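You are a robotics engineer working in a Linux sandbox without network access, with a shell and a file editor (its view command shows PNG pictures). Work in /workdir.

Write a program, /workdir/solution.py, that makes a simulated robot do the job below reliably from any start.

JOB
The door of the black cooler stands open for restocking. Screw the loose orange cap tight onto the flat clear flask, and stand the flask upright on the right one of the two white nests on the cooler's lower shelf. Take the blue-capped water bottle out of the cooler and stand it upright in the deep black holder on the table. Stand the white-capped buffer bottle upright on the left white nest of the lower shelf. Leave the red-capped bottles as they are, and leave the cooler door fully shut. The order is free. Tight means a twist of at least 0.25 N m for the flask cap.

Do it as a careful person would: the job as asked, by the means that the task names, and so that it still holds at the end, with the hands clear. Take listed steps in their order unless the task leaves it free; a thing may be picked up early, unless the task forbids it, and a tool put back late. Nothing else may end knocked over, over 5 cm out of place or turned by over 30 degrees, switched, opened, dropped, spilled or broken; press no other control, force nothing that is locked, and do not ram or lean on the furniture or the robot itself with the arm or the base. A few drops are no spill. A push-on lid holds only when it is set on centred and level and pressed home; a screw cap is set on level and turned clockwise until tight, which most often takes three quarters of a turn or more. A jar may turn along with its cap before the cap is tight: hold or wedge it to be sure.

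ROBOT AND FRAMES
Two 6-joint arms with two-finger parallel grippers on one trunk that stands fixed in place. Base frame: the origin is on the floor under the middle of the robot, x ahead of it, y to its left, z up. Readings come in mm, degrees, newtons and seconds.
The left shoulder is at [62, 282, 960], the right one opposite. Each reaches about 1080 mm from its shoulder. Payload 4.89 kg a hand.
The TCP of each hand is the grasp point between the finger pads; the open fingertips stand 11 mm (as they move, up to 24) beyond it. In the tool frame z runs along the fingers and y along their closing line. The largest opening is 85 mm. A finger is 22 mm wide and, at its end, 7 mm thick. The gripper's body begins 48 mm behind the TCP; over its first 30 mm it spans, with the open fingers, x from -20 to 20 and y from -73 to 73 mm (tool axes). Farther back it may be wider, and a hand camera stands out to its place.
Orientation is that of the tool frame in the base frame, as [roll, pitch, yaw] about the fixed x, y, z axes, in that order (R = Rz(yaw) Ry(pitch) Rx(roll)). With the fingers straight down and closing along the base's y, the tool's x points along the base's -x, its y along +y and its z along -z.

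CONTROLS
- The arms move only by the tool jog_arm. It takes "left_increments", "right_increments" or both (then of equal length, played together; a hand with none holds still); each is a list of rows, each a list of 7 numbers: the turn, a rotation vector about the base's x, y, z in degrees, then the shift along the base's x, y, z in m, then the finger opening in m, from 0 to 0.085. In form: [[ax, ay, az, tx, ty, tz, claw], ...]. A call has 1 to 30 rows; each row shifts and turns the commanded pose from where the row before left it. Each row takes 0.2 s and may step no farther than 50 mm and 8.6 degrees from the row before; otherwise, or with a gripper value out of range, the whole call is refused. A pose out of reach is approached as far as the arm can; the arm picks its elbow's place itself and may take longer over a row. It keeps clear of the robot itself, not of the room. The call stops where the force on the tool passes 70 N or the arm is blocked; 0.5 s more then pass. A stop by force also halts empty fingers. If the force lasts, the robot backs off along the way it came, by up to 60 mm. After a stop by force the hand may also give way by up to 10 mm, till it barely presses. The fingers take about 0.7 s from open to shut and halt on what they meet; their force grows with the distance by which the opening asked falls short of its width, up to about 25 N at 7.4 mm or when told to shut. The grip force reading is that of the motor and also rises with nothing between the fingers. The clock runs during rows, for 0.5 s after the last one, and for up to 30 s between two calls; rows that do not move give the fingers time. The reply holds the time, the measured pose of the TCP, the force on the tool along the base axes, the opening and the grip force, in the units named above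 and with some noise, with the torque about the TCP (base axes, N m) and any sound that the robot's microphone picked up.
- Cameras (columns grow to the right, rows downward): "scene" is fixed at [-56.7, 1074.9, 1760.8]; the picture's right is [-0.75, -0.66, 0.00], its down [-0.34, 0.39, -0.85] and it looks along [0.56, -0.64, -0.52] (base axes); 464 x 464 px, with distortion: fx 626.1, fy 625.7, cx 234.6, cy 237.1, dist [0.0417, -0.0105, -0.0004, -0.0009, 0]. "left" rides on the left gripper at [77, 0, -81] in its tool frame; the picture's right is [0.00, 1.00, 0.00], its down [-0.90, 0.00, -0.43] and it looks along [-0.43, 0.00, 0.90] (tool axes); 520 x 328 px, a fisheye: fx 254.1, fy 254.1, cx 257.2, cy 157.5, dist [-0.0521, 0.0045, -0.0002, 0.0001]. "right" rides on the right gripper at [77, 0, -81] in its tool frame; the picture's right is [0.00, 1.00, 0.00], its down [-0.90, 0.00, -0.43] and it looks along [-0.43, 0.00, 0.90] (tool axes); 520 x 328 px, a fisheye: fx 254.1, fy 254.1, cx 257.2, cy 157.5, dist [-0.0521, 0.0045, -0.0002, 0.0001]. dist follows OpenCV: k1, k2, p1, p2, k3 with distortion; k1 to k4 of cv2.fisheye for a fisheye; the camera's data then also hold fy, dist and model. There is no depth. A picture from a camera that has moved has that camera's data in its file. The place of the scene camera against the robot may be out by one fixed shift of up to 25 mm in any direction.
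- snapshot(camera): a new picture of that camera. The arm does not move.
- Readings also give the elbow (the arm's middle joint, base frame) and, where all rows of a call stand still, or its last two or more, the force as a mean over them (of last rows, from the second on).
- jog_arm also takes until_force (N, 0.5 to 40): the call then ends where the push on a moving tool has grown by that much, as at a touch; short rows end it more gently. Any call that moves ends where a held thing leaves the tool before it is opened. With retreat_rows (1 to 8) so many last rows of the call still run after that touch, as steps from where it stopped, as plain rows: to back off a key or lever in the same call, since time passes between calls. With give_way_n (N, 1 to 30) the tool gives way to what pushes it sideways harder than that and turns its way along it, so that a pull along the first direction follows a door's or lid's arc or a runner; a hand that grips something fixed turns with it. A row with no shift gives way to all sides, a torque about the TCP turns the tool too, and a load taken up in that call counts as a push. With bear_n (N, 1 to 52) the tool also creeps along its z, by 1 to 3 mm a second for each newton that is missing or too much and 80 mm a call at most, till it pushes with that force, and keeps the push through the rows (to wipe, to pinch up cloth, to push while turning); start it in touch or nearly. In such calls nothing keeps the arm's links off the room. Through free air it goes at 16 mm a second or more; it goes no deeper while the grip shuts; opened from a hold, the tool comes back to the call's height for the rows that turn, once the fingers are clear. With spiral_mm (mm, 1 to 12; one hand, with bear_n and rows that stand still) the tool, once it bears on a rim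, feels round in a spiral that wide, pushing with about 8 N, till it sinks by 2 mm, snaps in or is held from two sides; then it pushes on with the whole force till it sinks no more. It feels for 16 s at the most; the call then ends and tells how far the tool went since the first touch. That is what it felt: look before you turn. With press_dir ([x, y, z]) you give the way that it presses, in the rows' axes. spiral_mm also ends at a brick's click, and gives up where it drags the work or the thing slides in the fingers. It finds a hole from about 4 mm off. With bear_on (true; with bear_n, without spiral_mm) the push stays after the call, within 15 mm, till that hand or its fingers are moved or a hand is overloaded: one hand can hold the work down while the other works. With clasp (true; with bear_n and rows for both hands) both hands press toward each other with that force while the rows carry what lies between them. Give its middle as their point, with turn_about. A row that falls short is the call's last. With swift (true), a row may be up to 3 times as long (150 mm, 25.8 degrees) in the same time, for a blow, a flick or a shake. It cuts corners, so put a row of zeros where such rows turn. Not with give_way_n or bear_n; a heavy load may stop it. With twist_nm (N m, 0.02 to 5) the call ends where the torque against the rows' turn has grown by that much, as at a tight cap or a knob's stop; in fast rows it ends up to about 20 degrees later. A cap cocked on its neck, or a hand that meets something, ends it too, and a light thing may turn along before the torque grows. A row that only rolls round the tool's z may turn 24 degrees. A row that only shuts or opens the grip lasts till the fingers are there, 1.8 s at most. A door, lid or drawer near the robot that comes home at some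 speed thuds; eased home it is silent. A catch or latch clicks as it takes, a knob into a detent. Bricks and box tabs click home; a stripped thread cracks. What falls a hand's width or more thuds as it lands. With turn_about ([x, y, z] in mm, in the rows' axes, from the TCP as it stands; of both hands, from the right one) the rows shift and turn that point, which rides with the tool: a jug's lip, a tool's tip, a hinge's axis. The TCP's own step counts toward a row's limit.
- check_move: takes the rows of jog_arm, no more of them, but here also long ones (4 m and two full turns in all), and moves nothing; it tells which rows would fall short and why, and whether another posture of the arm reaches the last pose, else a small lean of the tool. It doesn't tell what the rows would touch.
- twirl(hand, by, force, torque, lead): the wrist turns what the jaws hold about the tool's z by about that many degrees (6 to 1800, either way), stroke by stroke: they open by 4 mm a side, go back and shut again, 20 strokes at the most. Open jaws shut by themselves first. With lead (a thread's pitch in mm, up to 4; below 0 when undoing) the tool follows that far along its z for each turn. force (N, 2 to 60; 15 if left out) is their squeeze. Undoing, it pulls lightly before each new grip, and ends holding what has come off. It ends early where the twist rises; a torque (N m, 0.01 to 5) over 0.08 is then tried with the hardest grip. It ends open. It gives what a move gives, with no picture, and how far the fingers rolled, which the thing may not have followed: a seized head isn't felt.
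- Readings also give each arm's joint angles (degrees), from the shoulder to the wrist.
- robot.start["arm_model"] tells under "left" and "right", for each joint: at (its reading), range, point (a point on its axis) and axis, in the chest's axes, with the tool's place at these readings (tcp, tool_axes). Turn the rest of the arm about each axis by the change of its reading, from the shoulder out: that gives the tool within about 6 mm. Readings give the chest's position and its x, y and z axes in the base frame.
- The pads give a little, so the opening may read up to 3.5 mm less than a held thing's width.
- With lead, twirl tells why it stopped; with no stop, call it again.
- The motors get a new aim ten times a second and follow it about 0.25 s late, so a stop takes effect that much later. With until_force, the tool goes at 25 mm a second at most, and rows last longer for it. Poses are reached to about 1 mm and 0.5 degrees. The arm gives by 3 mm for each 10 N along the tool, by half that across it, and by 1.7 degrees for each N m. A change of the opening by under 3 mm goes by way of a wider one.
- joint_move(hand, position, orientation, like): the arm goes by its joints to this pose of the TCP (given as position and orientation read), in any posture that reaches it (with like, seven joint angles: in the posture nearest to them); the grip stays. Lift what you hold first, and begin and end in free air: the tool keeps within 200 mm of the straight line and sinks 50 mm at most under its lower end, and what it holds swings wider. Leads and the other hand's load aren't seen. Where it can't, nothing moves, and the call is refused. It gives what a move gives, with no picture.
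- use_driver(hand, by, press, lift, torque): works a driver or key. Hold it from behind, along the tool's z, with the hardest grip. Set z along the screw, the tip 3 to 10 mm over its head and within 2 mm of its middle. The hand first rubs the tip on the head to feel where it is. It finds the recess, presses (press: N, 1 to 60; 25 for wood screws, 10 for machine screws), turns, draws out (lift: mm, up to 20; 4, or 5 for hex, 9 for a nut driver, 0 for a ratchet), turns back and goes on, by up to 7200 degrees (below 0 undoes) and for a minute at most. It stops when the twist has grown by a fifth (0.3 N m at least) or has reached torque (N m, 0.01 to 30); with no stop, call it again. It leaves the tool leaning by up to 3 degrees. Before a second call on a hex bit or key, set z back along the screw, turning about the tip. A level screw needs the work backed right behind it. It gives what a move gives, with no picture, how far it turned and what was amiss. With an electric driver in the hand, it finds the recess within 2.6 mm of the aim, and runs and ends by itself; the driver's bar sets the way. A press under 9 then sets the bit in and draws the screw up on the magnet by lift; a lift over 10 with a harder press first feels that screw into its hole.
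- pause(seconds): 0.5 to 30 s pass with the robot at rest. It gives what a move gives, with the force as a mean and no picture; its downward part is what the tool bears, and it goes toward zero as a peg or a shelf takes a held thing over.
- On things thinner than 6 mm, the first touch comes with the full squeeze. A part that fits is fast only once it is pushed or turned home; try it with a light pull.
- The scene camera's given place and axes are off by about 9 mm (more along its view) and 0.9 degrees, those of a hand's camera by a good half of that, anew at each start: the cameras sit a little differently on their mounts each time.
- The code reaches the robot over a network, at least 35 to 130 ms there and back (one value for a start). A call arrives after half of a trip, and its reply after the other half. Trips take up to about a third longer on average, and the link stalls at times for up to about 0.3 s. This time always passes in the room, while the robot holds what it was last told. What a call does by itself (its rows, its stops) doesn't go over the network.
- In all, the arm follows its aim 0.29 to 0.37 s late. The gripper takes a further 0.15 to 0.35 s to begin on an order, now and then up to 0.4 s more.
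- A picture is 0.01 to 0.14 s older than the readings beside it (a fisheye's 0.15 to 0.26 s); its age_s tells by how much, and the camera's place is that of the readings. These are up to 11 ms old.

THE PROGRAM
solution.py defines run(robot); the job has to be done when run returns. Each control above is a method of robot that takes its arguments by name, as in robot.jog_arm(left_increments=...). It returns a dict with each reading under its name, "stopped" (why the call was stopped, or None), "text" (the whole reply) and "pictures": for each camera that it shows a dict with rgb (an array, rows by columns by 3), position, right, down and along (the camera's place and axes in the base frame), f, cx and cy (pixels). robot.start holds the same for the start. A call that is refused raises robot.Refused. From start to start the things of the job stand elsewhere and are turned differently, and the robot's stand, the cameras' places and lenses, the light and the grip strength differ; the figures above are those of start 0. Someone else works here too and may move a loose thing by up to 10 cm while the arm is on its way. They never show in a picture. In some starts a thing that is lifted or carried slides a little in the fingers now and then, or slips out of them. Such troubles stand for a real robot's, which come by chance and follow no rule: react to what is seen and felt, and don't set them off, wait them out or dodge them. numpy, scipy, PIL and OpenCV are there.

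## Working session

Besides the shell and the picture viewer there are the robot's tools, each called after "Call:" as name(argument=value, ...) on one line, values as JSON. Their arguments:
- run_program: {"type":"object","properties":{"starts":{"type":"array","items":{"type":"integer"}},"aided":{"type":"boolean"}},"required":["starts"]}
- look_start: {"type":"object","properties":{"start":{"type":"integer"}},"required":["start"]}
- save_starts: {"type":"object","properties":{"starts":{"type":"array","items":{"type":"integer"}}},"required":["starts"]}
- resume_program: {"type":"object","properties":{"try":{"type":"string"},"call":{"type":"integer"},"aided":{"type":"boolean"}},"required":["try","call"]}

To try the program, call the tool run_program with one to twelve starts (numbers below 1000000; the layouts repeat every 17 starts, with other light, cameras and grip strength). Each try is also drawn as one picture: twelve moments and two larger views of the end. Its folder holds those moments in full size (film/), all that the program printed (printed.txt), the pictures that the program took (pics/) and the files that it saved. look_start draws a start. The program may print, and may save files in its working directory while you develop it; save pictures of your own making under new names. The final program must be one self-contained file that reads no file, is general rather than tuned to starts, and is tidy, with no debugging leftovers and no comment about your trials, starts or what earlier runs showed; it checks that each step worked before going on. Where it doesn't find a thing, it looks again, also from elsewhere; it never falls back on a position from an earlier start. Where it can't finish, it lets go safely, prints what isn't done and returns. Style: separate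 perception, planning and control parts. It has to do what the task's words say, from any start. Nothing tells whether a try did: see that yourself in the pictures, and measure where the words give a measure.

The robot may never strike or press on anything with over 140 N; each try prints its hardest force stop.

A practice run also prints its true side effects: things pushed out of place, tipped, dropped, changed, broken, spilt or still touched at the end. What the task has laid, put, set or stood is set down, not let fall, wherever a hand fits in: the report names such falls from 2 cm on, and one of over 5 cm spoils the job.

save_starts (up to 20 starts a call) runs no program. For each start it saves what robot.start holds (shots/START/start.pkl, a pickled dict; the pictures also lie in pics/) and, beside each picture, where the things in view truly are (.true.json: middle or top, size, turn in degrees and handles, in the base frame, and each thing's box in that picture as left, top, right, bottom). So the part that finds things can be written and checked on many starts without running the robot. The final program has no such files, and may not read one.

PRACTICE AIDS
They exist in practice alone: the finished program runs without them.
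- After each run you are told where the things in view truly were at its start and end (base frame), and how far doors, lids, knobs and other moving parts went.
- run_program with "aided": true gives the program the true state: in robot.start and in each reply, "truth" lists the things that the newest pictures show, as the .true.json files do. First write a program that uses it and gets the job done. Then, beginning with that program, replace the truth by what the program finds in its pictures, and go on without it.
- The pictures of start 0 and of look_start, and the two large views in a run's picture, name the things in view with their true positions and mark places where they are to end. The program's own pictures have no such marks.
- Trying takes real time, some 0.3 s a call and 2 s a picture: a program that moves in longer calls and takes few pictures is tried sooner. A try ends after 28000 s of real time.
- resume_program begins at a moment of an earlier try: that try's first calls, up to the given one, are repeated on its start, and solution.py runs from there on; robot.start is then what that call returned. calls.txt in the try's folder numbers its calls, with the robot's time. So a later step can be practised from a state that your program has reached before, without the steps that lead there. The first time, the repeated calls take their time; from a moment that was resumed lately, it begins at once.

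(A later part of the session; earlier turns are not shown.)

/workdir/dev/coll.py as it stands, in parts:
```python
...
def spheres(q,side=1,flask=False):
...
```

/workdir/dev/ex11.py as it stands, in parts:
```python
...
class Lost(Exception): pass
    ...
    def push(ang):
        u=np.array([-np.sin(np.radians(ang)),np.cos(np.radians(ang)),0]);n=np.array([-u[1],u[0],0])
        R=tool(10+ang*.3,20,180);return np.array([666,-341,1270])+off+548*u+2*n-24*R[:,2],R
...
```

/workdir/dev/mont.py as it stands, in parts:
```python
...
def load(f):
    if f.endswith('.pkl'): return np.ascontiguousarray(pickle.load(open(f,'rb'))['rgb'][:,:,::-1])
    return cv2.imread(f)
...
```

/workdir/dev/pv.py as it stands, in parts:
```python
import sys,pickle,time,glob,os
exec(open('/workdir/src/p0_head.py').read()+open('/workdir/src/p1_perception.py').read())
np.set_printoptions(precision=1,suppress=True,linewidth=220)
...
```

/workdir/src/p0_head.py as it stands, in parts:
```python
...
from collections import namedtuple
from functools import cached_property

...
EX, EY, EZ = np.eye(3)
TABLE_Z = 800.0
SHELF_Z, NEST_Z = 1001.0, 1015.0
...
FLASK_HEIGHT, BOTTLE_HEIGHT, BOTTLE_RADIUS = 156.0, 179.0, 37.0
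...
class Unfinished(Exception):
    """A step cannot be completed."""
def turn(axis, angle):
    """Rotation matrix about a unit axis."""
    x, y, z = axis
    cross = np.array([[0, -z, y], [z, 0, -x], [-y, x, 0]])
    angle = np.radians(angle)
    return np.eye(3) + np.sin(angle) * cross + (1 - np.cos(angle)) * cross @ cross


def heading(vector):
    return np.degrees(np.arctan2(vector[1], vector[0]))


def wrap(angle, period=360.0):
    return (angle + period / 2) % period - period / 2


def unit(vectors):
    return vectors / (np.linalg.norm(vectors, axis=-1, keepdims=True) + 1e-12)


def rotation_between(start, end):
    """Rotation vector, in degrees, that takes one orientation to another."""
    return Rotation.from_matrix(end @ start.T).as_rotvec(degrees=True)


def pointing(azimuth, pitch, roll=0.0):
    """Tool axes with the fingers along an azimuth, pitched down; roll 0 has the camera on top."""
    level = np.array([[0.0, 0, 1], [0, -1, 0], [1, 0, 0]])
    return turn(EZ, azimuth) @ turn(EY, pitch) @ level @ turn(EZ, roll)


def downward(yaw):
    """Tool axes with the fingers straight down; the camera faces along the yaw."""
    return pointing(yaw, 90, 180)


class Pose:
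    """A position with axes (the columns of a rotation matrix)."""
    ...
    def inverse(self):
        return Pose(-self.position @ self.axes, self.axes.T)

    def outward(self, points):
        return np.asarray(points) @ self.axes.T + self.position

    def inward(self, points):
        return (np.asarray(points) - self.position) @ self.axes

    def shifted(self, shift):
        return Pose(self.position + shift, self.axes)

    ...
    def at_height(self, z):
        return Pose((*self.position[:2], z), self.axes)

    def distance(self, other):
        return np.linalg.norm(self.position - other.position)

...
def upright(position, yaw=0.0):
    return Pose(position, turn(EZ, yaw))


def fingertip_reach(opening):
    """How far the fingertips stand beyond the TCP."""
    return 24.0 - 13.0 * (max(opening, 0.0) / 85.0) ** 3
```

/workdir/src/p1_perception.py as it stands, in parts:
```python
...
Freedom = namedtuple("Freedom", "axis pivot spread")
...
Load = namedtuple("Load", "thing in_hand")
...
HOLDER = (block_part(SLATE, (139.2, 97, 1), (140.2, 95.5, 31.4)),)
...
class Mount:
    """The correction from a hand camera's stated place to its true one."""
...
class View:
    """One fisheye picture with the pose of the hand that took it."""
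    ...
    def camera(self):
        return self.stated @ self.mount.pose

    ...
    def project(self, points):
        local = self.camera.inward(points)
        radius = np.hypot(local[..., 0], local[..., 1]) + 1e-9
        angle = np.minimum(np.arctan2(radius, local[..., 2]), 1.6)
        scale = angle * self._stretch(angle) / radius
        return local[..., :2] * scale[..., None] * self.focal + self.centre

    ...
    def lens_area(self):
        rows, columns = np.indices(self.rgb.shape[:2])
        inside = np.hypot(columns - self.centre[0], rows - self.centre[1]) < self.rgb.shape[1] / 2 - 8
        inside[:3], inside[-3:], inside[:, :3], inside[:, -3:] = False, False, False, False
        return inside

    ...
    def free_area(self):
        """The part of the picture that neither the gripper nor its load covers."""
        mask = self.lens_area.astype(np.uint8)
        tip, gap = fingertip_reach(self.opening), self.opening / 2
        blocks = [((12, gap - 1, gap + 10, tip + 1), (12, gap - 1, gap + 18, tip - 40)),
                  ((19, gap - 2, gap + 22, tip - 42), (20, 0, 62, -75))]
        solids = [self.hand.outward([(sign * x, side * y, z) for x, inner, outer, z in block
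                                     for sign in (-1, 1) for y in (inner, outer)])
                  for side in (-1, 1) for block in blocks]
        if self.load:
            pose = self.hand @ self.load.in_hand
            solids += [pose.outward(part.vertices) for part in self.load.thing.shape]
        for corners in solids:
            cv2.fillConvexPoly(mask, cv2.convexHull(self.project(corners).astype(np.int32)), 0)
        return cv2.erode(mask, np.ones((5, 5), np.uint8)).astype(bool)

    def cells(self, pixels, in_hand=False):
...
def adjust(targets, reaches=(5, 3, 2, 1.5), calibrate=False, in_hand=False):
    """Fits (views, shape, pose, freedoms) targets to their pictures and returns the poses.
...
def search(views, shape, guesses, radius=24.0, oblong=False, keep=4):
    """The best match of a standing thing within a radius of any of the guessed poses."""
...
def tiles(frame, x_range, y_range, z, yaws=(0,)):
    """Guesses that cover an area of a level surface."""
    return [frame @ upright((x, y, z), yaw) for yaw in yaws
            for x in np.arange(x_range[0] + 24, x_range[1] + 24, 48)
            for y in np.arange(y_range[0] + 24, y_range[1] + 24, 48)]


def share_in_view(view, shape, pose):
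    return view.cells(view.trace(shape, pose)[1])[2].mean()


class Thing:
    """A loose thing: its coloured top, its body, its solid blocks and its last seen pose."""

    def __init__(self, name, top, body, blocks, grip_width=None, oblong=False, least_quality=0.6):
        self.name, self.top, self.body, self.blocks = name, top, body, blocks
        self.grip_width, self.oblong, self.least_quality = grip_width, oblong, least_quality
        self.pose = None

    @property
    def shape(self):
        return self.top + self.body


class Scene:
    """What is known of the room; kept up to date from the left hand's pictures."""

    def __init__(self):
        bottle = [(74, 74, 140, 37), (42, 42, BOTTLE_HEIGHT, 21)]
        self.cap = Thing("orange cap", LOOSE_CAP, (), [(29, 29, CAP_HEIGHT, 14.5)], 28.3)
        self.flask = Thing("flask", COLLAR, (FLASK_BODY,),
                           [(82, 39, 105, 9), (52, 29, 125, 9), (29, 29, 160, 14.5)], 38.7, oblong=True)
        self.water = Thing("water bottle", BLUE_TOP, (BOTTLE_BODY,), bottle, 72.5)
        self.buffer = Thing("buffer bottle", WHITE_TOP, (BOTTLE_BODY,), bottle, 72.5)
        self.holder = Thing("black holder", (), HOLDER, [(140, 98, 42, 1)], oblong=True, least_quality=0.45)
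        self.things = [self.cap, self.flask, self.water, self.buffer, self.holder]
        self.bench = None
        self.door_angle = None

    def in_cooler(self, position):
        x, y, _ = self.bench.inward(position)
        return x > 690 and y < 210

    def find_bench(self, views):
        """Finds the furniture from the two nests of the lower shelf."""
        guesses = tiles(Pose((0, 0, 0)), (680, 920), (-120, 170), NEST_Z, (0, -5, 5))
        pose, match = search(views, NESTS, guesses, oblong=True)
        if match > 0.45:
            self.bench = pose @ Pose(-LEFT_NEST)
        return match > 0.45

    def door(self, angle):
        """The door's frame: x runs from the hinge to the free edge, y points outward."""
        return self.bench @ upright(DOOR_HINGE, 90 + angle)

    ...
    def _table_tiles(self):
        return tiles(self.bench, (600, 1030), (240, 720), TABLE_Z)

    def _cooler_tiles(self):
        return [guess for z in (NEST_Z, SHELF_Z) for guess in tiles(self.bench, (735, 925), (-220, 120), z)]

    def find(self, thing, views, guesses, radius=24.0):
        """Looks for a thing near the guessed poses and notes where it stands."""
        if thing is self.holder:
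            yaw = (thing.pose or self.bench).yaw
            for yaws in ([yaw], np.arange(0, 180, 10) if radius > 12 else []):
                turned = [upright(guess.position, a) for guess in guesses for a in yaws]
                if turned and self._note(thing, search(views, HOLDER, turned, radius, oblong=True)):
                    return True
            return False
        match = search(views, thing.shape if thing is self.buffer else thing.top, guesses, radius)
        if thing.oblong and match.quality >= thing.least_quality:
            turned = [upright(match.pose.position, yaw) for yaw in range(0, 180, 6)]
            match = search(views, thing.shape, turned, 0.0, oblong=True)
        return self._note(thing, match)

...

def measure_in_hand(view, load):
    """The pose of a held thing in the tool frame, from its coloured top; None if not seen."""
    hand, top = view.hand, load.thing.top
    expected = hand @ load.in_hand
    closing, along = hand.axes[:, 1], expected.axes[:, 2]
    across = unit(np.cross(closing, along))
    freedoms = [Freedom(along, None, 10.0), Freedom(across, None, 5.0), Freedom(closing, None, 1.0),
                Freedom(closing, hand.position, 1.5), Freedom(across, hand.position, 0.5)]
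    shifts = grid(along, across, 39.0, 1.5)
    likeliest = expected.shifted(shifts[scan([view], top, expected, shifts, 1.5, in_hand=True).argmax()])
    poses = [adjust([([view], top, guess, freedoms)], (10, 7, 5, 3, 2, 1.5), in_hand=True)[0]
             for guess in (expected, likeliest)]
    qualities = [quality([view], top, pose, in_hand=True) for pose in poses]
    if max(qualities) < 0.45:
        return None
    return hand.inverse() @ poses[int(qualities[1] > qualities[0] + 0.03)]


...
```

```bash
cd /workdir/src; python3 - <<'E'
s=open('p1_perception.py').read()
s=s.replace('''        for corners in solids:
            cv2.fillConvexPoly(mask, cv2.convexHull(self.project(corners).astype(np.int32)), 0)
        return cv2.erode(mask, np.ones((5, 5), np.uint8)).astype(bool)
''','''        return self.lens_area & ~self._covered(solids)

    def _covered(self, solids):
        mask = np.zeros(self.rgb.shape[:2], np.uint8)
        for corners in solids:
            if self.camera.inward(corners)[:, 2].min() > 0:
                cv2.fillConvexPoly(mask, cv2.convexHull(self.project(corners).astype(np.int32)), 1)
        return cv2.dilate(mask, np.ones((5, 5), np.uint8)).astype(bool)

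    def behind(self, solids):
        """The same view without the parts that some convex solids cover."""
        view = copy(self)
        view.free_area = self.free_area & ~self._covered(solids)
        return view
''').replace("        mask = self.lens_area.astype(np.uint8)\n","")
s=s.replace("((19, gap - 2, gap + 22, tip - 42), (20, 0, 62, -75))","((19, gap - 2, gap + 22, tip - 42), (20, 0, 62, -72))")
a=s.index('class Thing:');b=s.index('class Scene')
s=s[:a]+'''class Thing:
    """A loose thing: its coloured top, its body, its solid blocks and its last seen pose."""

    def __init__(self, name, top, body, blocks, grip_width=None, oblong=False):
        self.name, self.top, self.body, self.blocks = name, top, body, blocks
        self.grip_width, self.oblong = grip_width, oblong
        self.pose = None

    @property
    def shape(self):
        return self.top + self.body


'''+s[b:]
s=s.replace(", oblong=True, least_quality=0.45)",", oblong=True)")
a=s.index('    def find(self');b=s.index('def measure_in_hand')
s=s[:a]+'''    def _uncovered(self, thing, view):
        """A view without the parts where other things stand before a thing."""
        if thing.pose is None:
            return view
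        eye = view.camera.position[:2]
        reach = np.inf if thing is self.holder else np.linalg.norm(thing.pose.position[:2] - eye)
        return view.behind([other.pose.outward(part.vertices) for other in self.things
                            if other not in (thing, self.holder) and other.pose is not None
                            and np.linalg.norm(other.pose.position[:2] - eye) < reach
                            for part in other.shape])

    def find(self, thing, views, guesses, radius=24.0):
        """Looks for a thing near the guessed poses and notes where it stands."""
        if thing is self.holder:
            return self._find_holder([self._uncovered(thing, view) for view in views], guesses, radius)
        match = search(views, thing.shape if thing is self.buffer else thing.top, guesses, radius)
        if thing.oblong and match.quality >= 0.6:
            turned = [upright(match.pose.position, yaw) for yaw in range(0, 180, 6)]
            match = search(views, thing.shape, turned, 0.0, oblong=True)
        if match.quality >= 0.6:
            thing.pose = match.pose
        return match.quality >= 0.6

    def _find_holder(self, views, guesses, radius):
        yaw = (self.holder.pose or self.bench).yaw
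        near = len(guesses) == 1
        for turns in ([0],) if near else ([0], range(-80, 91, 10)):
            turned = [upright(guess.position, yaw + angle) for guess in guesses for angle in turns]
            match = search(views, HOLDER, turned, radius, oblong=True)
            if match.quality >= (0.4 if near else 0.52):
                self.holder.pose = match.pose
                return True
        return False

    def confirm(self, thing, view):
        """Whether a thing still stands where it was last seen; refines its pose if so."""
        return thing.pose is not None and self.find(thing, [view], [thing.pose], 8.0)

    def _faces_cooler(self, view):
        return self.in_cooler(view.hand.outward((0, 0, 260)))

    def track(self, thing, view):
        """Finds a thing at its last place or anywhere on the surface that the view faces."""
        return self.confirm(thing, view) or self.find(
            thing, [view], self._cooler_tiles() if self._faces_cooler(view) else self._table_tiles())

    def watch(self, view, besides=None):
        """Follows the bystanders that should be in a picture; tells whether one was moved."""
        moved = False
        for thing in self.things:
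            last = thing.pose
            if thing is besides or last is None or self.in_cooler(last.position) != self._faces_cooler(view):
                continue
            if share_in_view(self._uncovered(thing, view), thing.shape, last) < 0.75:
                continue
            if not self.confirm(thing, view):
                self.find(thing, [view], tiles(last, (-120, 120), (-120, 120), 0))
            if thing.pose.distance(last) > 6:
                moved = True
            else:
                thing.pose = last
        return moved


'''+s[b:]
s=s.replace('''    freedoms = [Freedom(along, None, 10.0), Freedom(across, None, 5.0), Freedom(closing, None, 1.0),
                Freedom(closing, hand.position, 1.5), Freedom(across, hand.position, 0.5)]
''','''    freedoms = [Freedom(along, None, 10.0), Freedom(closing, None, 1.0),
                Freedom(closing, hand.position, 1.5), Freedom(across, hand.position, 0.5)]
''').replace('''    poses = [adjust([([view], top, guess, freedoms)], (10, 7, 5, 3, 2, 1.5), in_hand=True)[0]
             for guess in (expected, likeliest)]''','''    poses = [adjust([([view], top, guess, freedoms + [Freedom(across, None, spread)])],
                    (10, 7, 5, 3, 2, 1.5), in_hand=True)[0]
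             for guess, spread in ((expected, 0.4), (likeliest, 5.0))]''')
open('p1_perception.py','w').write(s)
s=open('p0_head.py').read()
s=s.replace("from functools","from copy import copy\nfrom functools")
open('p0_head.py','w').write(s)
E
cat > p2_planning.py <<'E'
# ======================================================================================
# Planning
# ======================================================================================

# The arms are mirror images. Joints are listed as read; the third reading is always 0.
JOINT_RANGE = np.array([(-170, 170), (-95, 112), (-90, 90), (2, 164), (-66, 273), (-170, 170), (-175, 175)])
ARM_BASE = np.array([60.0, 420.0, 960.0])
UPPER_ARM, FOREARM, WRIST_OFFSET, WRIST_LENGTH, TOOL_LENGTH = 425.0, 392.0, 134.0, 100.0, 242.0
FLANGE_AXES = np.array([[-1.0, 0, 0], [0, 0, -1], [0, -1, 0]])
MIRROR = {"left": np.eye(3), "right": np.diag([1.0, -1.0, 1.0])}

# Fixed obstacles as (low corner, high corner); things rest on the first two.
BENCH_BLOCKS = {
    "table": ((588, -450, 0), (1300, 1500, TABLE_Z)),
    "lower shelf": ((718, -300, 995), (1250, 190, NEST_Z)),
    "upper shelf": ((718, -300, 1306), (1250, 190, 1318)),
    "cooler left": ((698, 188, 800), (1250, 230, 1720)),
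    "cooler right": ((698, -340, 800), (1250, -295, 1720)),
    "cooler base": ((698, -340, 800), (1250, 230, 890)),
    "red bottle": ((863, 108, 1000), (937, 182, 1185)),
    "incubator": ((590, 736, 800), (1300, 1500, 1800)),
    "incubator door": ((533, 718, 835), (595, 1500, 1800)),
}
ROBOT_BLOCKS = (((-160, -560, 640), (162, 560, 800)), ((-110, -30, 800), (-50, 30, 1500)),
                ((-110, -70, 1420), (40, 70, 1530)))
DOOR_BLOCKS = (((0, -32, 820), (578, 2, 1720)), ((520, 0, 890), (552, 45, 1030)))

OPEN = 85.0
HOVER_Z = 1030.0  # a downward hand clears everything on the table
TRAVEL_Z = 1140.0  # a level hand and its load clear everything on the table
AMPLE_CLEARANCE, LEAST_CLEARANCE = 25.0, -6.0
FIRST_TURN = 168.0
HOOK_TILT = 14.0

# The hands meet behind the mast, where the cooler's door is not in the way.
MEETING = Pose((-340, 180, 1020), pointing(80, 0, 180))
LEFT_FOLDED = np.array([0, -44, 0, 114, 70, 90, 0])
LEFT_BEHIND = np.array([145, -44, 0, 114, 70, 90, 0])
RIGHT_FOLDED = np.array([-10, -48, 0, 108, 60, 90, -10])
RIGHT_BEHIND = np.array([138, -48, 0, 108, 60, 90, 0])
RIGHT_READY = np.array([138, 0, 0, 110, 170, 120, 0])
LEFT_HUB = Pose((500, 430, 1170), downward(0))
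LEFT_TUCKED = Pose((270, 290, 1200), downward(0))

# The left wrist flips over between its downward and its level work.
FLIP_START = Pose((400, 400, 1250), downward(0))
FLIP_JOINTS = ((-30, -35, 0, 115, 40, 25, 0), (-30, -35, 0, 115, 15, -25, 0))
FLIP_END = Pose((480, 330, 1200), pointing(0, 25))

Block = namedtuple("Block", "pose half rounding kind")
Option = namedtuple("Option", "plan penalty")


def solve_arm(hand, pose, flipped=False):
    """Joint angles for a tool pose with the elbow up; None when out of reach."""
    mirror = MIRROR[hand]
    axes = mirror @ pose.axes @ mirror
    wrist = mirror @ pose.position - TOOL_LENGTH * axes[:, 2] - ARM_BASE
    radius = np.hypot(*wrist[:2])
    if radius <= WRIST_OFFSET:
        return None
    azimuth = heading(wrist) + np.degrees(np.arcsin(WRIST_OFFSET / radius))
    axes, wrist = turn(EZ, -azimuth) @ axes, turn(EZ, -azimuth) @ wrist
    sign = -1 if flipped else 1
    bend = sign * np.degrees(np.arccos(np.clip(-axes[1, 2], -1, 1)))
    pitch = np.degrees(np.arctan2(-sign * axes[0, 2], -sign * axes[2, 2]))
    x, _, z = wrist - WRIST_LENGTH * turn(EY, pitch)[:, 0]
    cosine = (x * x + z * z - UPPER_ARM ** 2 - FOREARM ** 2) / (2 * UPPER_ARM * FOREARM)
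    if abs(cosine) > 1:
        return None
    elbow = np.arccos(cosine)
    lift = np.degrees(np.arctan2(x, z) - np.arctan2(FOREARM * np.sin(elbow), UPPER_ARM + FOREARM * cosine))
    elbow = np.degrees(elbow)
    rest = (turn(EY, pitch) @ turn(EX, bend) @ FLANGE_AXES).T @ axes
    return np.array([-azimuth, lift, 0, elbow, wrap(lift + elbow - pitch - 103.5) + 103.5, bend,
                     -heading(rest[:, 0])])


def arm_frames(hand, joints):
    """The tool pose and the points of the arm from the shoulder to the wrist."""
    swivel, pitch = turn(EZ, -joints[0]), turn(EY, joints[1] + joints[3] - joints[4])
    elbow = UPPER_ARM * turn(EY, joints[1])[:, 2]
    wrist = elbow + FOREARM * turn(EY, joints[1] + joints[3])[:, 2]
    points = np.array([-138 * EY, elbow - 138 * EY, elbow - 7 * EY, wrist - 7 * EY, wrist - WRIST_OFFSET * EY,
                       wrist - WRIST_OFFSET * EY + WRIST_LENGTH * pitch[:, 0]]) @ swivel.T + ARM_BASE
    axes = swivel @ pitch @ turn(EX, joints[5]) @ FLANGE_AXES @ turn(EZ, -joints[6])
    mirror = MIRROR[hand]
    return Pose(mirror @ (points[-1] + TOOL_LENGTH * axes[:, 2]), mirror @ axes @ mirror), points @ mirror


def joint_margin(joints):
    return min((joints - JOINT_RANGE[:, 0]).min(), (JOINT_RANGE[:, 1] - joints).min(), abs(joints[5]) - 10)


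def straight_path(poses, step=45.0, swing=12.0):
    """Poses at short intervals along straight lines through the given ones."""
    path = [poses[0]]
    for start, end in zip(poses, poses[1:]):
        rotation = rotation_between(start.axes, end.axes)
        angle = np.linalg.norm(rotation)
        count = int(np.ceil(max(start.distance(end) / step, angle / swing, 1)))
        path += [Pose(start.position + (end.position - start.position) * share,
                      turn(unit(rotation), angle * share) @ start.axes if angle > 1e-6 else start.axes)
                 for share in np.arange(1, count + 1) / count]
    return path


def joint_path(hand, joint_sets, swing=6.0):
    """Tool poses along straight lines in joint space."""
    return [arm_frames(hand, joints)[0] for start, end in zip(joint_sets, joint_sets[1:])
            for joints in np.linspace(start, end, int(np.abs(np.subtract(end, start)).max() / swing) + 2)[1:]]


def capsules(*items):
    """Rows of (x, y, z, radius) for spheres that fill (start, end, radius, count) capsules."""
    return np.vstack([np.column_stack([np.linspace(start, end, count), np.full(count, radius)])
                      for start, end, radius, count in items])


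def block_between(frame, low, high, kind, rounding=0.0):
    return Block(frame @ Pose(np.add(low, high) / 2), np.subtract(high, low) / 2, rounding, kind)


def block_distance(block, spheres):
    excess = np.abs(block.pose.inward(spheres[:, :3])) - block.half
    flat = excess[:, :2] + block.rounding
    level = np.linalg.norm(np.maximum(flat, 0), axis=1) + np.minimum(flat.max(1), 0) - block.rounding
    apart = np.hypot(np.maximum(level, 0), np.maximum(excess[:, 2], 0))
    return apart + np.minimum(np.maximum(level, excess[:, 2]), 0) - spheres[:, 3]


class Planner:
    """Chooses among ways to do a step by the room that the arm has on each."""

    def __init__(self, scene):
        self.scene = scene

    # ---- clearance ----

    def _blocks(self, besides, with_door):
        scene, origin = self.scene, Pose((0, 0, 0))
        blocks = [block_between(scene.bench, *corners, "support" if index < 2 else "wall")
                  for index, corners in enumerate(BENCH_BLOCKS.values())]
        blocks += [block_between(origin, *corners, "wall") for corners in ROBOT_BLOCKS]
        if with_door:
            blocks += [block_between(scene.door(scene.door_angle), *c, "wall") for c in DOOR_BLOCKS]
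        for thing in scene.things:
            if thing.pose is not None and thing not in besides:
                blocks += [block_between(thing.pose, (-length / 2, -width / 2, 0), (length / 2, width / 2, height),
                                         "support" if thing is scene.holder else "wall", rounding)
                           for length, width, height, rounding in thing.blocks]
        return blocks

    def clearance(self, poses, flipped=False, opening=OPEN, load=None, besides=(), hand="left"):
        """The least room along a path, in mm; very low when a pose is out of reach."""
        tip, finger = fingertip_reach(opening), opening / 2 + 5
        gripper = capsules(((0, -50, -64), (0, 50, -64), 23, 6), ((45, 0, -115), (80, 0, -90), 24, 3),
                           *[((0, side * (finger + 6), -32), (0, side * 52, -50), 15, 2) for side in (-1, 1)])
        tips = capsules(*[((0, side * finger, tip - 9), (0, side * (finger + 4), -20), 11, 3) for side in (-1, 1)])
        carried = np.zeros((0, 4))
        if load:
            length, _, height, _ = load.thing.blocks[0]
            ends = load.in_hand.outward([(0, 0, min(length, height) / 2), (0, 0, max(height - length / 2, 8))])
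            carried = capsules((*ends, length / 2, 3))
        links, fingers, loads, least = [], [], [], np.inf
        for pose in straight_path(poses):
            joints = solve_arm(hand, pose, flipped)
            if joints is None or joint_margin(joints) < 4:
                return -1000.0
            shoulder, elbow, forearm, wrist, knuckle, flange = arm_frames(hand, joints)[1]
            inner = capsules((shoulder, elbow, 56, 8), (elbow, forearm, 60, 3), (forearm, wrist, 44, 12))
            placed = [np.column_stack([pose.outward(s[:, :3]), s[:, 3]]) for s in (gripper, tips, carried)]
            outer = np.vstack([capsules((flange - 20 * pose.axes[:, 2], pose.outward((0, 0, -105)), 41, 7)), placed[0]])
            gaps = np.linalg.norm(inner[:, None, :3] - outer[:, :3], axis=2) - inner[:, None, 3] - outer[:, 3]
            least = min(least, gaps.min() + 15, 3 * joint_margin(joints))
            links += [inner, outer, capsules((wrist, knuckle, 44, 4), (knuckle, flange, 44, 4))]
            fingers.append(placed[1])
            loads.append(placed[2])
        links, fingers, loads = map(np.vstack, (links, fingers, loads))
        everything = np.vstack([links, fingers, loads])
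        for block in self._blocks(besides, with_door=hand == "left"):
            least = min(least, block_distance(block, links if block.kind == "support" else everything).min())
        return least

    @staticmethod
    def choose(options, clearance, what):
        """The plan with the best balance of room and preference."""
        best, best_score = None, -np.inf
        for plan, penalty in sorted(options, key=lambda option: option.penalty):
            if AMPLE_CLEARANCE - penalty <= best_score:
                break
            room = clearance(plan)
            if room >= LEAST_CLEARANCE and min(room, AMPLE_CLEARANCE) - penalty > best_score:
                best, best_score = plan, min(room, AMPLE_CLEARANCE) - penalty
        if best is None:
            raise Unfinished(f"there is no clear way to {what}")
        return best

    # ---- work from above ----

    def cap_grasp(self):
        cap = self.scene.cap
        position = cap.pose.position + 26 * EZ
        options = [Option(Pose(position, downward(yaw)), abs(yaw) / 60) for yaw in range(-150, 181, 10)]
        return self.choose(options, lambda grasp: self.clearance(
            [grasp.at_height(HOVER_Z), grasp], opening=50, besides=[cap]), "pick up the cap")

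    def cap_on_neck(self, yaw, lean, tilt=0.0, slide=0.0, rise=0.0):
        """A pose of the cap over the neck, dipped on its side toward the lean and slid that way."""
        neck = self.scene.flask.pose.position + FLASK_HEIGHT * EZ
        return Pose(neck + slide * lean + rise * EZ, turn(np.cross(EZ, lean), tilt) @ turn(EZ, yaw))

    def hooking(self, load):
        """The cap's yaw and the side to dip, with the fingers closing along the oval neck."""
        flask = self.scene.flask
        grip_yaw = (Pose((0, 0, 0), downward(0)) @ load.in_hand).yaw
        options = [Option((flask.pose.yaw + quarter + grip_yaw, side * flask.pose.axes[:, 0]),
                          abs(wrap(flask.pose.yaw + quarter)) / 60) for quarter in (-90, 90) for side in (-1, 1)]

        def room(plan):
            caps = [self.cap_on_neck(*plan, rise=50), self.cap_on_neck(*plan, HOOK_TILT, 4, 12),
                    self.cap_on_neck(*plan, HOOK_TILT, 4, -6), self.cap_on_neck(*plan, rise=-12)]
            return self.clearance([cap @ load.in_hand.inverse() for cap in caps], opening=29, besides=[flask])

        return self.choose(options, room, "set the cap on the flask")

    def neck_grasp(self, sweep):
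        """A grasp of the cap on the flask that leaves room for a clockwise turn."""
        flask = self.scene.flask
        position = flask.pose.position + 163 * EZ

        def room(grasp):
            path = [grasp.turned(EZ, -angle, position) for angle in np.linspace(0, sweep, 5)]
            rolls = [solve_arm("left", pose) for pose in (path[0], path[-1])]
            if any(roll is None for roll in rolls) or rolls[0][6] < rolls[1][6] - 1:
                return -1000.0
            return self.clearance(path, opening=45, besides=[flask])

        options = [Option(Pose(position, downward(yaw)), abs(yaw - 30) / 60) for yaw in range(-60, 181, 15)]
        return self.choose(options, room, "take hold of the flask's cap")

    def hanging_path(self, low, load):
        """From a pose with the flask on the table up to the hub; the hand keeps its yaw."""
        hub = Pose(LEFT_HUB.position, low.axes)
        options = []
        for rise in (200, 160, 120, 80, 50):
            for side in (0, -70, 70):
                high = Pose(self.scene.bench.outward((660, 450 + side, 1170)), low.axes)
                options.append(Option([low, low.shifted(rise * EZ), high, hub], (200 - rise) / 30 + abs(side) / 35))
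        return self.choose(options, lambda path: self.clearance(path, opening=29, load=load), "lift the flask")

    def meeting(self, load):
        """The left hand's pose with the flask's flats between the right hand's fingers."""
        poses = [upright(MEETING.position - 62 * EZ, heading(MEETING.axes[:, 2]) + half) @ load.in_hand.inverse()
                 for half in (0, 180)]
        return min(poses, key=lambda pose: abs(solve_arm("left", pose)[6] - 70))

    def parking(self, load):
        """The path that stands the flask where a level hand can take it up again."""
        bench, flask = self.scene.bench, self.scene.flask
        options = [Option(bench @ upright((x, y, TABLE_Z), yaw + half),
                          np.hypot(x - 820, y - 440) / 25 + abs(yaw) / 10
                          + abs(wrap(yaw + half + load.in_hand.inverse().yaw - 180)) / 120)
                   for x in (740, 780, 820, 860) for y in range(340, 641, 50)
                   for yaw in (-15, 0, 15) for half in (0, 180)]

        def room(spot):
            try:
                path = self.hanging_path(spot @ load.in_hand.inverse(), load)
            except Unfinished:
                return -1000.0
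            grasp = self._side_pose(flask, spot, wrap(spot.yaw, 180), 15)
            holder = min(block_distance(block, np.array([[*spot.position + 20 * EZ, 45]]))[0]
                         for block in self._blocks([], False)[1:])
            return min(self.clearance(path, opening=29, load=load), holder,
                       self.clearance(self.reach_path(grasp), flipped=True))

        spot = self.choose(options, room, "set the flask down")
        return self.hanging_path(spot @ load.in_hand.inverse(), load)[::-1]

    # ---- work from the side ----

    def _side_pose(self, thing, pose, azimuth, pitch):
        height, short = (85, 12) if thing is self.scene.flask else (100, 2)
        return Pose(pose.position + height * EZ - short * turn(EZ, azimuth)[:, 0], pointing(azimuth, pitch))

    def _outside(self, pose):
        """A pose drawn level out of the cooler, or raised above the table, to travel from."""
        if not self.scene.in_cooler(pose.outward((0, 0, 120))):
            return pose.at_height(TRAVEL_Z)
        depth = self.scene.bench.inward(pose.position)[0] - 615
        return pose.shifted(-max(depth, 0) * unit(pose.axes[:, 2] * (1, 1, 0)))

    def reach_path(self, grasp):
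        """The open hand's way to a grasp: outside, far lookout, near lookout, grasp."""
        far, near = (grasp.shifted(-distance * grasp.axes[:, 2]) for distance in (105, 55))
        return [self._outside(far), far, near, grasp]

    def lift_path(self, grasp):
        """The loaded hand's way from a grasp: grasp, just above, outside."""
        above = grasp.shifted(30 * EZ)
        return [grasp, above, self._outside(above)]

    def route(self, start, end):
        """The level hand's way between two outside poses, round the cooler's corner."""
        sides = [self.scene.bench.inward(pose.position)[1] > 320 for pose in (start, end)]
        if sides[0] == sides[1]:
            return [start, end]
        pitch = -np.degrees(np.arcsin(end.axes[2, 2]))
        return [start, self.scene.bench @ Pose((590, 320, TRAVEL_Z), pointing(0, pitch)), end]

    def _visit_room(self, grasp, load, besides):
        return min(self.clearance(self.reach_path(grasp), flipped=True, besides=besides),
                   self.clearance(self.lift_path(grasp), True, load.thing.grip_width, load, besides))

    def side_grasp(self, thing):
        flask = thing is self.scene.flask
        usual = wrap(thing.pose.yaw, 180) if flask else -10 * self.scene.in_cooler(thing.pose.position)
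        options = [Option(self._side_pose(thing, thing.pose, usual + swing, 15 if flask else 10),
                          abs(swing) / (1 if flask else 6))
                   for swing in (range(-12, 13, 4) if flask else range(-40, 56, 5))]
        return self.choose(options, lambda grasp: self._visit_room(
            grasp, Load(thing, grasp.inverse() @ thing.pose), [thing]), f"pick up the {thing.name}")

    def placing(self, load, seat):
        """The hand's pose that stands its load upright on a seat."""
        grip = load.in_hand.inverse()
        grip_azimuth = heading(grip.axes[:, 2])
        usual = -12 * self.scene.in_cooler(seat.position)
        shifts = [(0, 0)] + [(-8, -5), (-14, -8)] * (load.thing is self.scene.flask)
        options = [Option(upright(seat.outward((x, y, 0)), usual + swing - grip_azimuth) @ grip,
                          abs(swing) / 6 - x)
                   for x, y in shifts for swing in range(-24, 37, 3)]
        return self.choose(options, lambda pose: self._visit_room(pose, load, []),
                           f"set the {load.thing.name} down")

    def holder_lookouts(self, hand, load):
        """Poses from which the holder shows beside the held bottle, best first."""
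        holder, pitch = self.scene.holder.pose.position, -np.degrees(np.arcsin(hand.axes[2, 2]))
        poses = [Pose(holder + turn(EZ, azimuth) @ (-ahead, aside, 150), pointing(azimuth, pitch))
                 for aside in (-240, -200, 220) for ahead in (150, 190) for azimuth in (-10, 0, -20)]
        return [pose for pose in poses if self.clearance(
            self.route(hand, pose.at_height(TRAVEL_Z)) + [pose], True, 72, load) > 10]

    # ---- the door ----

    def door_push(self, radius, angle):
        """The right hand's pose with its shut fingertips on the outside of the door."""
        axes = self.scene.bench.axes @ pointing(10 + 0.3 * angle, 20, 180)
        return Pose(self.scene.door(angle).outward((radius, 2, 1270)) - 24 * axes[:, 2], axes)

    def door_radius(self, start):
        """How far from the hinge to push."""
        def room(radius):
            arc = [self.door_push(radius, angle) for angle in np.linspace(start, 2, 12)]
            return self.clearance(arc, opening=0, hand="right")

        return self.choose([Option(radius, (548 - radius) / 2) for radius in (548, 500, 450)],
                           room, "push the door shut")


E
cat > p3_control.py <<'E'
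# ======================================================================================
# Control
# ======================================================================================

class Blocked(Unfinished):
    """The arm met something or fell short of its aim."""


class Dropped(Unfinished):
    """The held thing left the fingers."""


class Link:
    """The connection to the robot, with its latest readings."""

    def __init__(self, robot):
        self.robot, self.reply = robot, robot.start

    def call(self, control, **arguments):
        try:
            self.reply = getattr(self.robot, control)(**arguments)
        except self.robot.Refused as refusal:
            raise Blocked(f"{control} was refused: {refusal}") from refusal
        return self.reply


class Arm:
    """One arm; every move is checked for its arrival and for its load."""

    def __init__(self, link, hand):
        self.link, self.hand = link, hand
        self.mount = Mount()
        self.asked_opening = min(self.opening, OPEN)
        self.load = None

    def _reading(self, name):
        return np.array(self.link.reply[f"{self.hand}_{name}"], float)

    @property
    def pose(self):
        axes = Rotation.from_euler("xyz", self._reading("orientation"), degrees=True).as_matrix()
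        return Pose(self._reading("position"), axes)

    @property
    def joints(self):
        return self._reading("joint angles")

    @property
    def opening(self):
        return float(self._reading("width"))

    @property
    def twist(self):
        """The torque that resists a clockwise turn, in N m."""
        return self._reading("ft_torque")[2]

    def _jog(self, rows, **guards):
        """Plays rows of (rotation, shift); tells whether a guard ended them."""
        increments = [[*map(float, rotation), *map(float, np.divide(shift, 1000)), self.asked_opening / 1000]
                      for rotation, shift in rows]
        stopped = self.link.call("jog_arm", **{f"{self.hand}_increments": increments}, **guards)["stopped"] or ""
        if self.load and ("left the tool" in stopped or self.opening < 8):
            thing, self.load = self.load.thing, None
            raise Dropped(f"the {thing.name} slipped out of the fingers")
        if stopped and not (guards and "asked" in stopped):
            raise Blocked(f"the {self.hand} arm was stopped ({stopped})")
        return bool(stopped)

    def _follow(self, poses, step, swing, settle, **guards):
        path = straight_path([self.pose, *poses], step, swing)
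        rows = [(rotation_between(a.axes, b.axes), b.position - a.position) for a, b in zip(path, path[1:])]
        rows += [STILL] * settle
        return any(self._jog(rows[start:start + 30], **guards) for start in range(0, len(rows), 30))

    def move(self, *poses, step=40.0, swing=8.0):
        """Goes along straight lines through the poses."""
        self._follow(poses, step, swing, settle=2)
        turn_left = np.linalg.norm(rotation_between(self.pose.axes, poses[-1].axes))
        if self.pose.distance(poses[-1]) > 6 or turn_left > 4:
            raise Blocked(f"the {self.hand} arm fell short of its aim")

    def swing(self, *targets):
        """Goes along straight lines in joint space through poses or joint angles."""
        flipped = self.joints[5] < 0
        joint_sets = [solve_arm(self.hand, t, flipped) if isinstance(t, Pose) else t for t in targets]
        if any(joints is None for joints in joint_sets):
            raise Blocked(f"a pose is out of the {self.hand} arm's reach")
        self.move(*joint_path(self.hand, [self.joints, *joint_sets]), step=49.0, swing=8.5)

    def repose(self, joints):
        """Goes to joint angles in any posture."""
        pose = arm_frames(self.hand, joints)[0]
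        orientation = Rotation.from_matrix(pose.axes).as_euler("xyz", degrees=True)
        self.link.call("joint_move", hand=self.hand, position=pose.position.tolist(),
                       orientation=orientation.tolist(), like=[float(angle) for angle in joints])
        if np.abs(self.joints - joints).max() > 6:
            raise Blocked(f"the {self.hand} arm did not take the posture asked")

    def touch(self, *poses, force, step=3.0):
        """Creeps through the poses; tells whether it met something."""
        return self._follow(poses, step, 3.0, settle=0, until_force=force)

    def screw(self, angle, rate, **guards):
        """Turns clockwise about the vertical; tells whether a guard ended the turn."""
        rows = [(-rate * EZ, np.zeros(3))] * round(angle / rate)
        return self._jog(rows + [STILL] * 2, **guards)

    def grip(self, opening):
        """Opens or shuts the fingers and returns the width between them."""
        if opening > 0:
            self.load = None
        self.asked_opening = opening
        self._jog([STILL])
        self._jog([STILL])
        return self.opening

    def view(self, picture):
        return View(picture, self.pose, self.opening, self.mount, self.load)

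    def look(self):
        return self.view(self.link.call("snapshot", camera=self.hand)["pictures"][self.hand])


STILL = (np.zeros(3), np.zeros(3))


E
python3 - <<'E'
import pickle
d=pickle.load(open('/workdir/shots/0/start.pkl','rb'));print(d['text'][:1500])
E
head -c 600 /workdir/runs/016_start3/pics/002_left.json
```

```text
t: 0.0
left_position: [374.2, 291.5, 1293.3]
left_orientation: [-180.0, 0.0, 180.0]
left_ft_force: [0.2, -0.4, -0.6]
left_ft_torque: [0.0, -0.02, -0.03]
left_width: 85.0
left_finger_force: 0.0
left_joint angles: [-1.0, -19.2, 0.0, 82.9, 63.7, 90.0, -1.0]
left_elbow: [-79.5, 410.0, 1363.0]
right_position: [485.4, -437.2, 1229.5]
right_orientation: [-179.9, 0.0, -180.0]
right_ft_force: [-0.6, 0.1, -0.7]
right_ft_torque: [0.01, 0.0, 0.01]
right_width: 85.0
right_finger_force: 0.0
right_joint angles: [-20.6, -10.4, 0.0, 86.6, 76.3, 90.1, -20.6]
right_elbow: [-10.3, -383.2, 1376.4]
chest position: [-0.0, -0.1, 960.0]
chest axes: [[1.0, 0.0, 0.0], [0.0, 1.0, 0.0], [0.0, 0.0, 1.0]]
{"position": [420.2, 166.9, 1285.2], "right": [0.3444, 0.9388, 0.0013], "down": [0.5596, -0.2065, 0.8026], "along": [0.7538, -0.2757, -0.5965], "f": 254.1, "cx": 257.2, "cy": 157.5, "fy": 254.1, "dist": [-0.0521, 0.0045, -0.0002, 0.0001], "model": "fisheye", "age_s": 0.219}
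```

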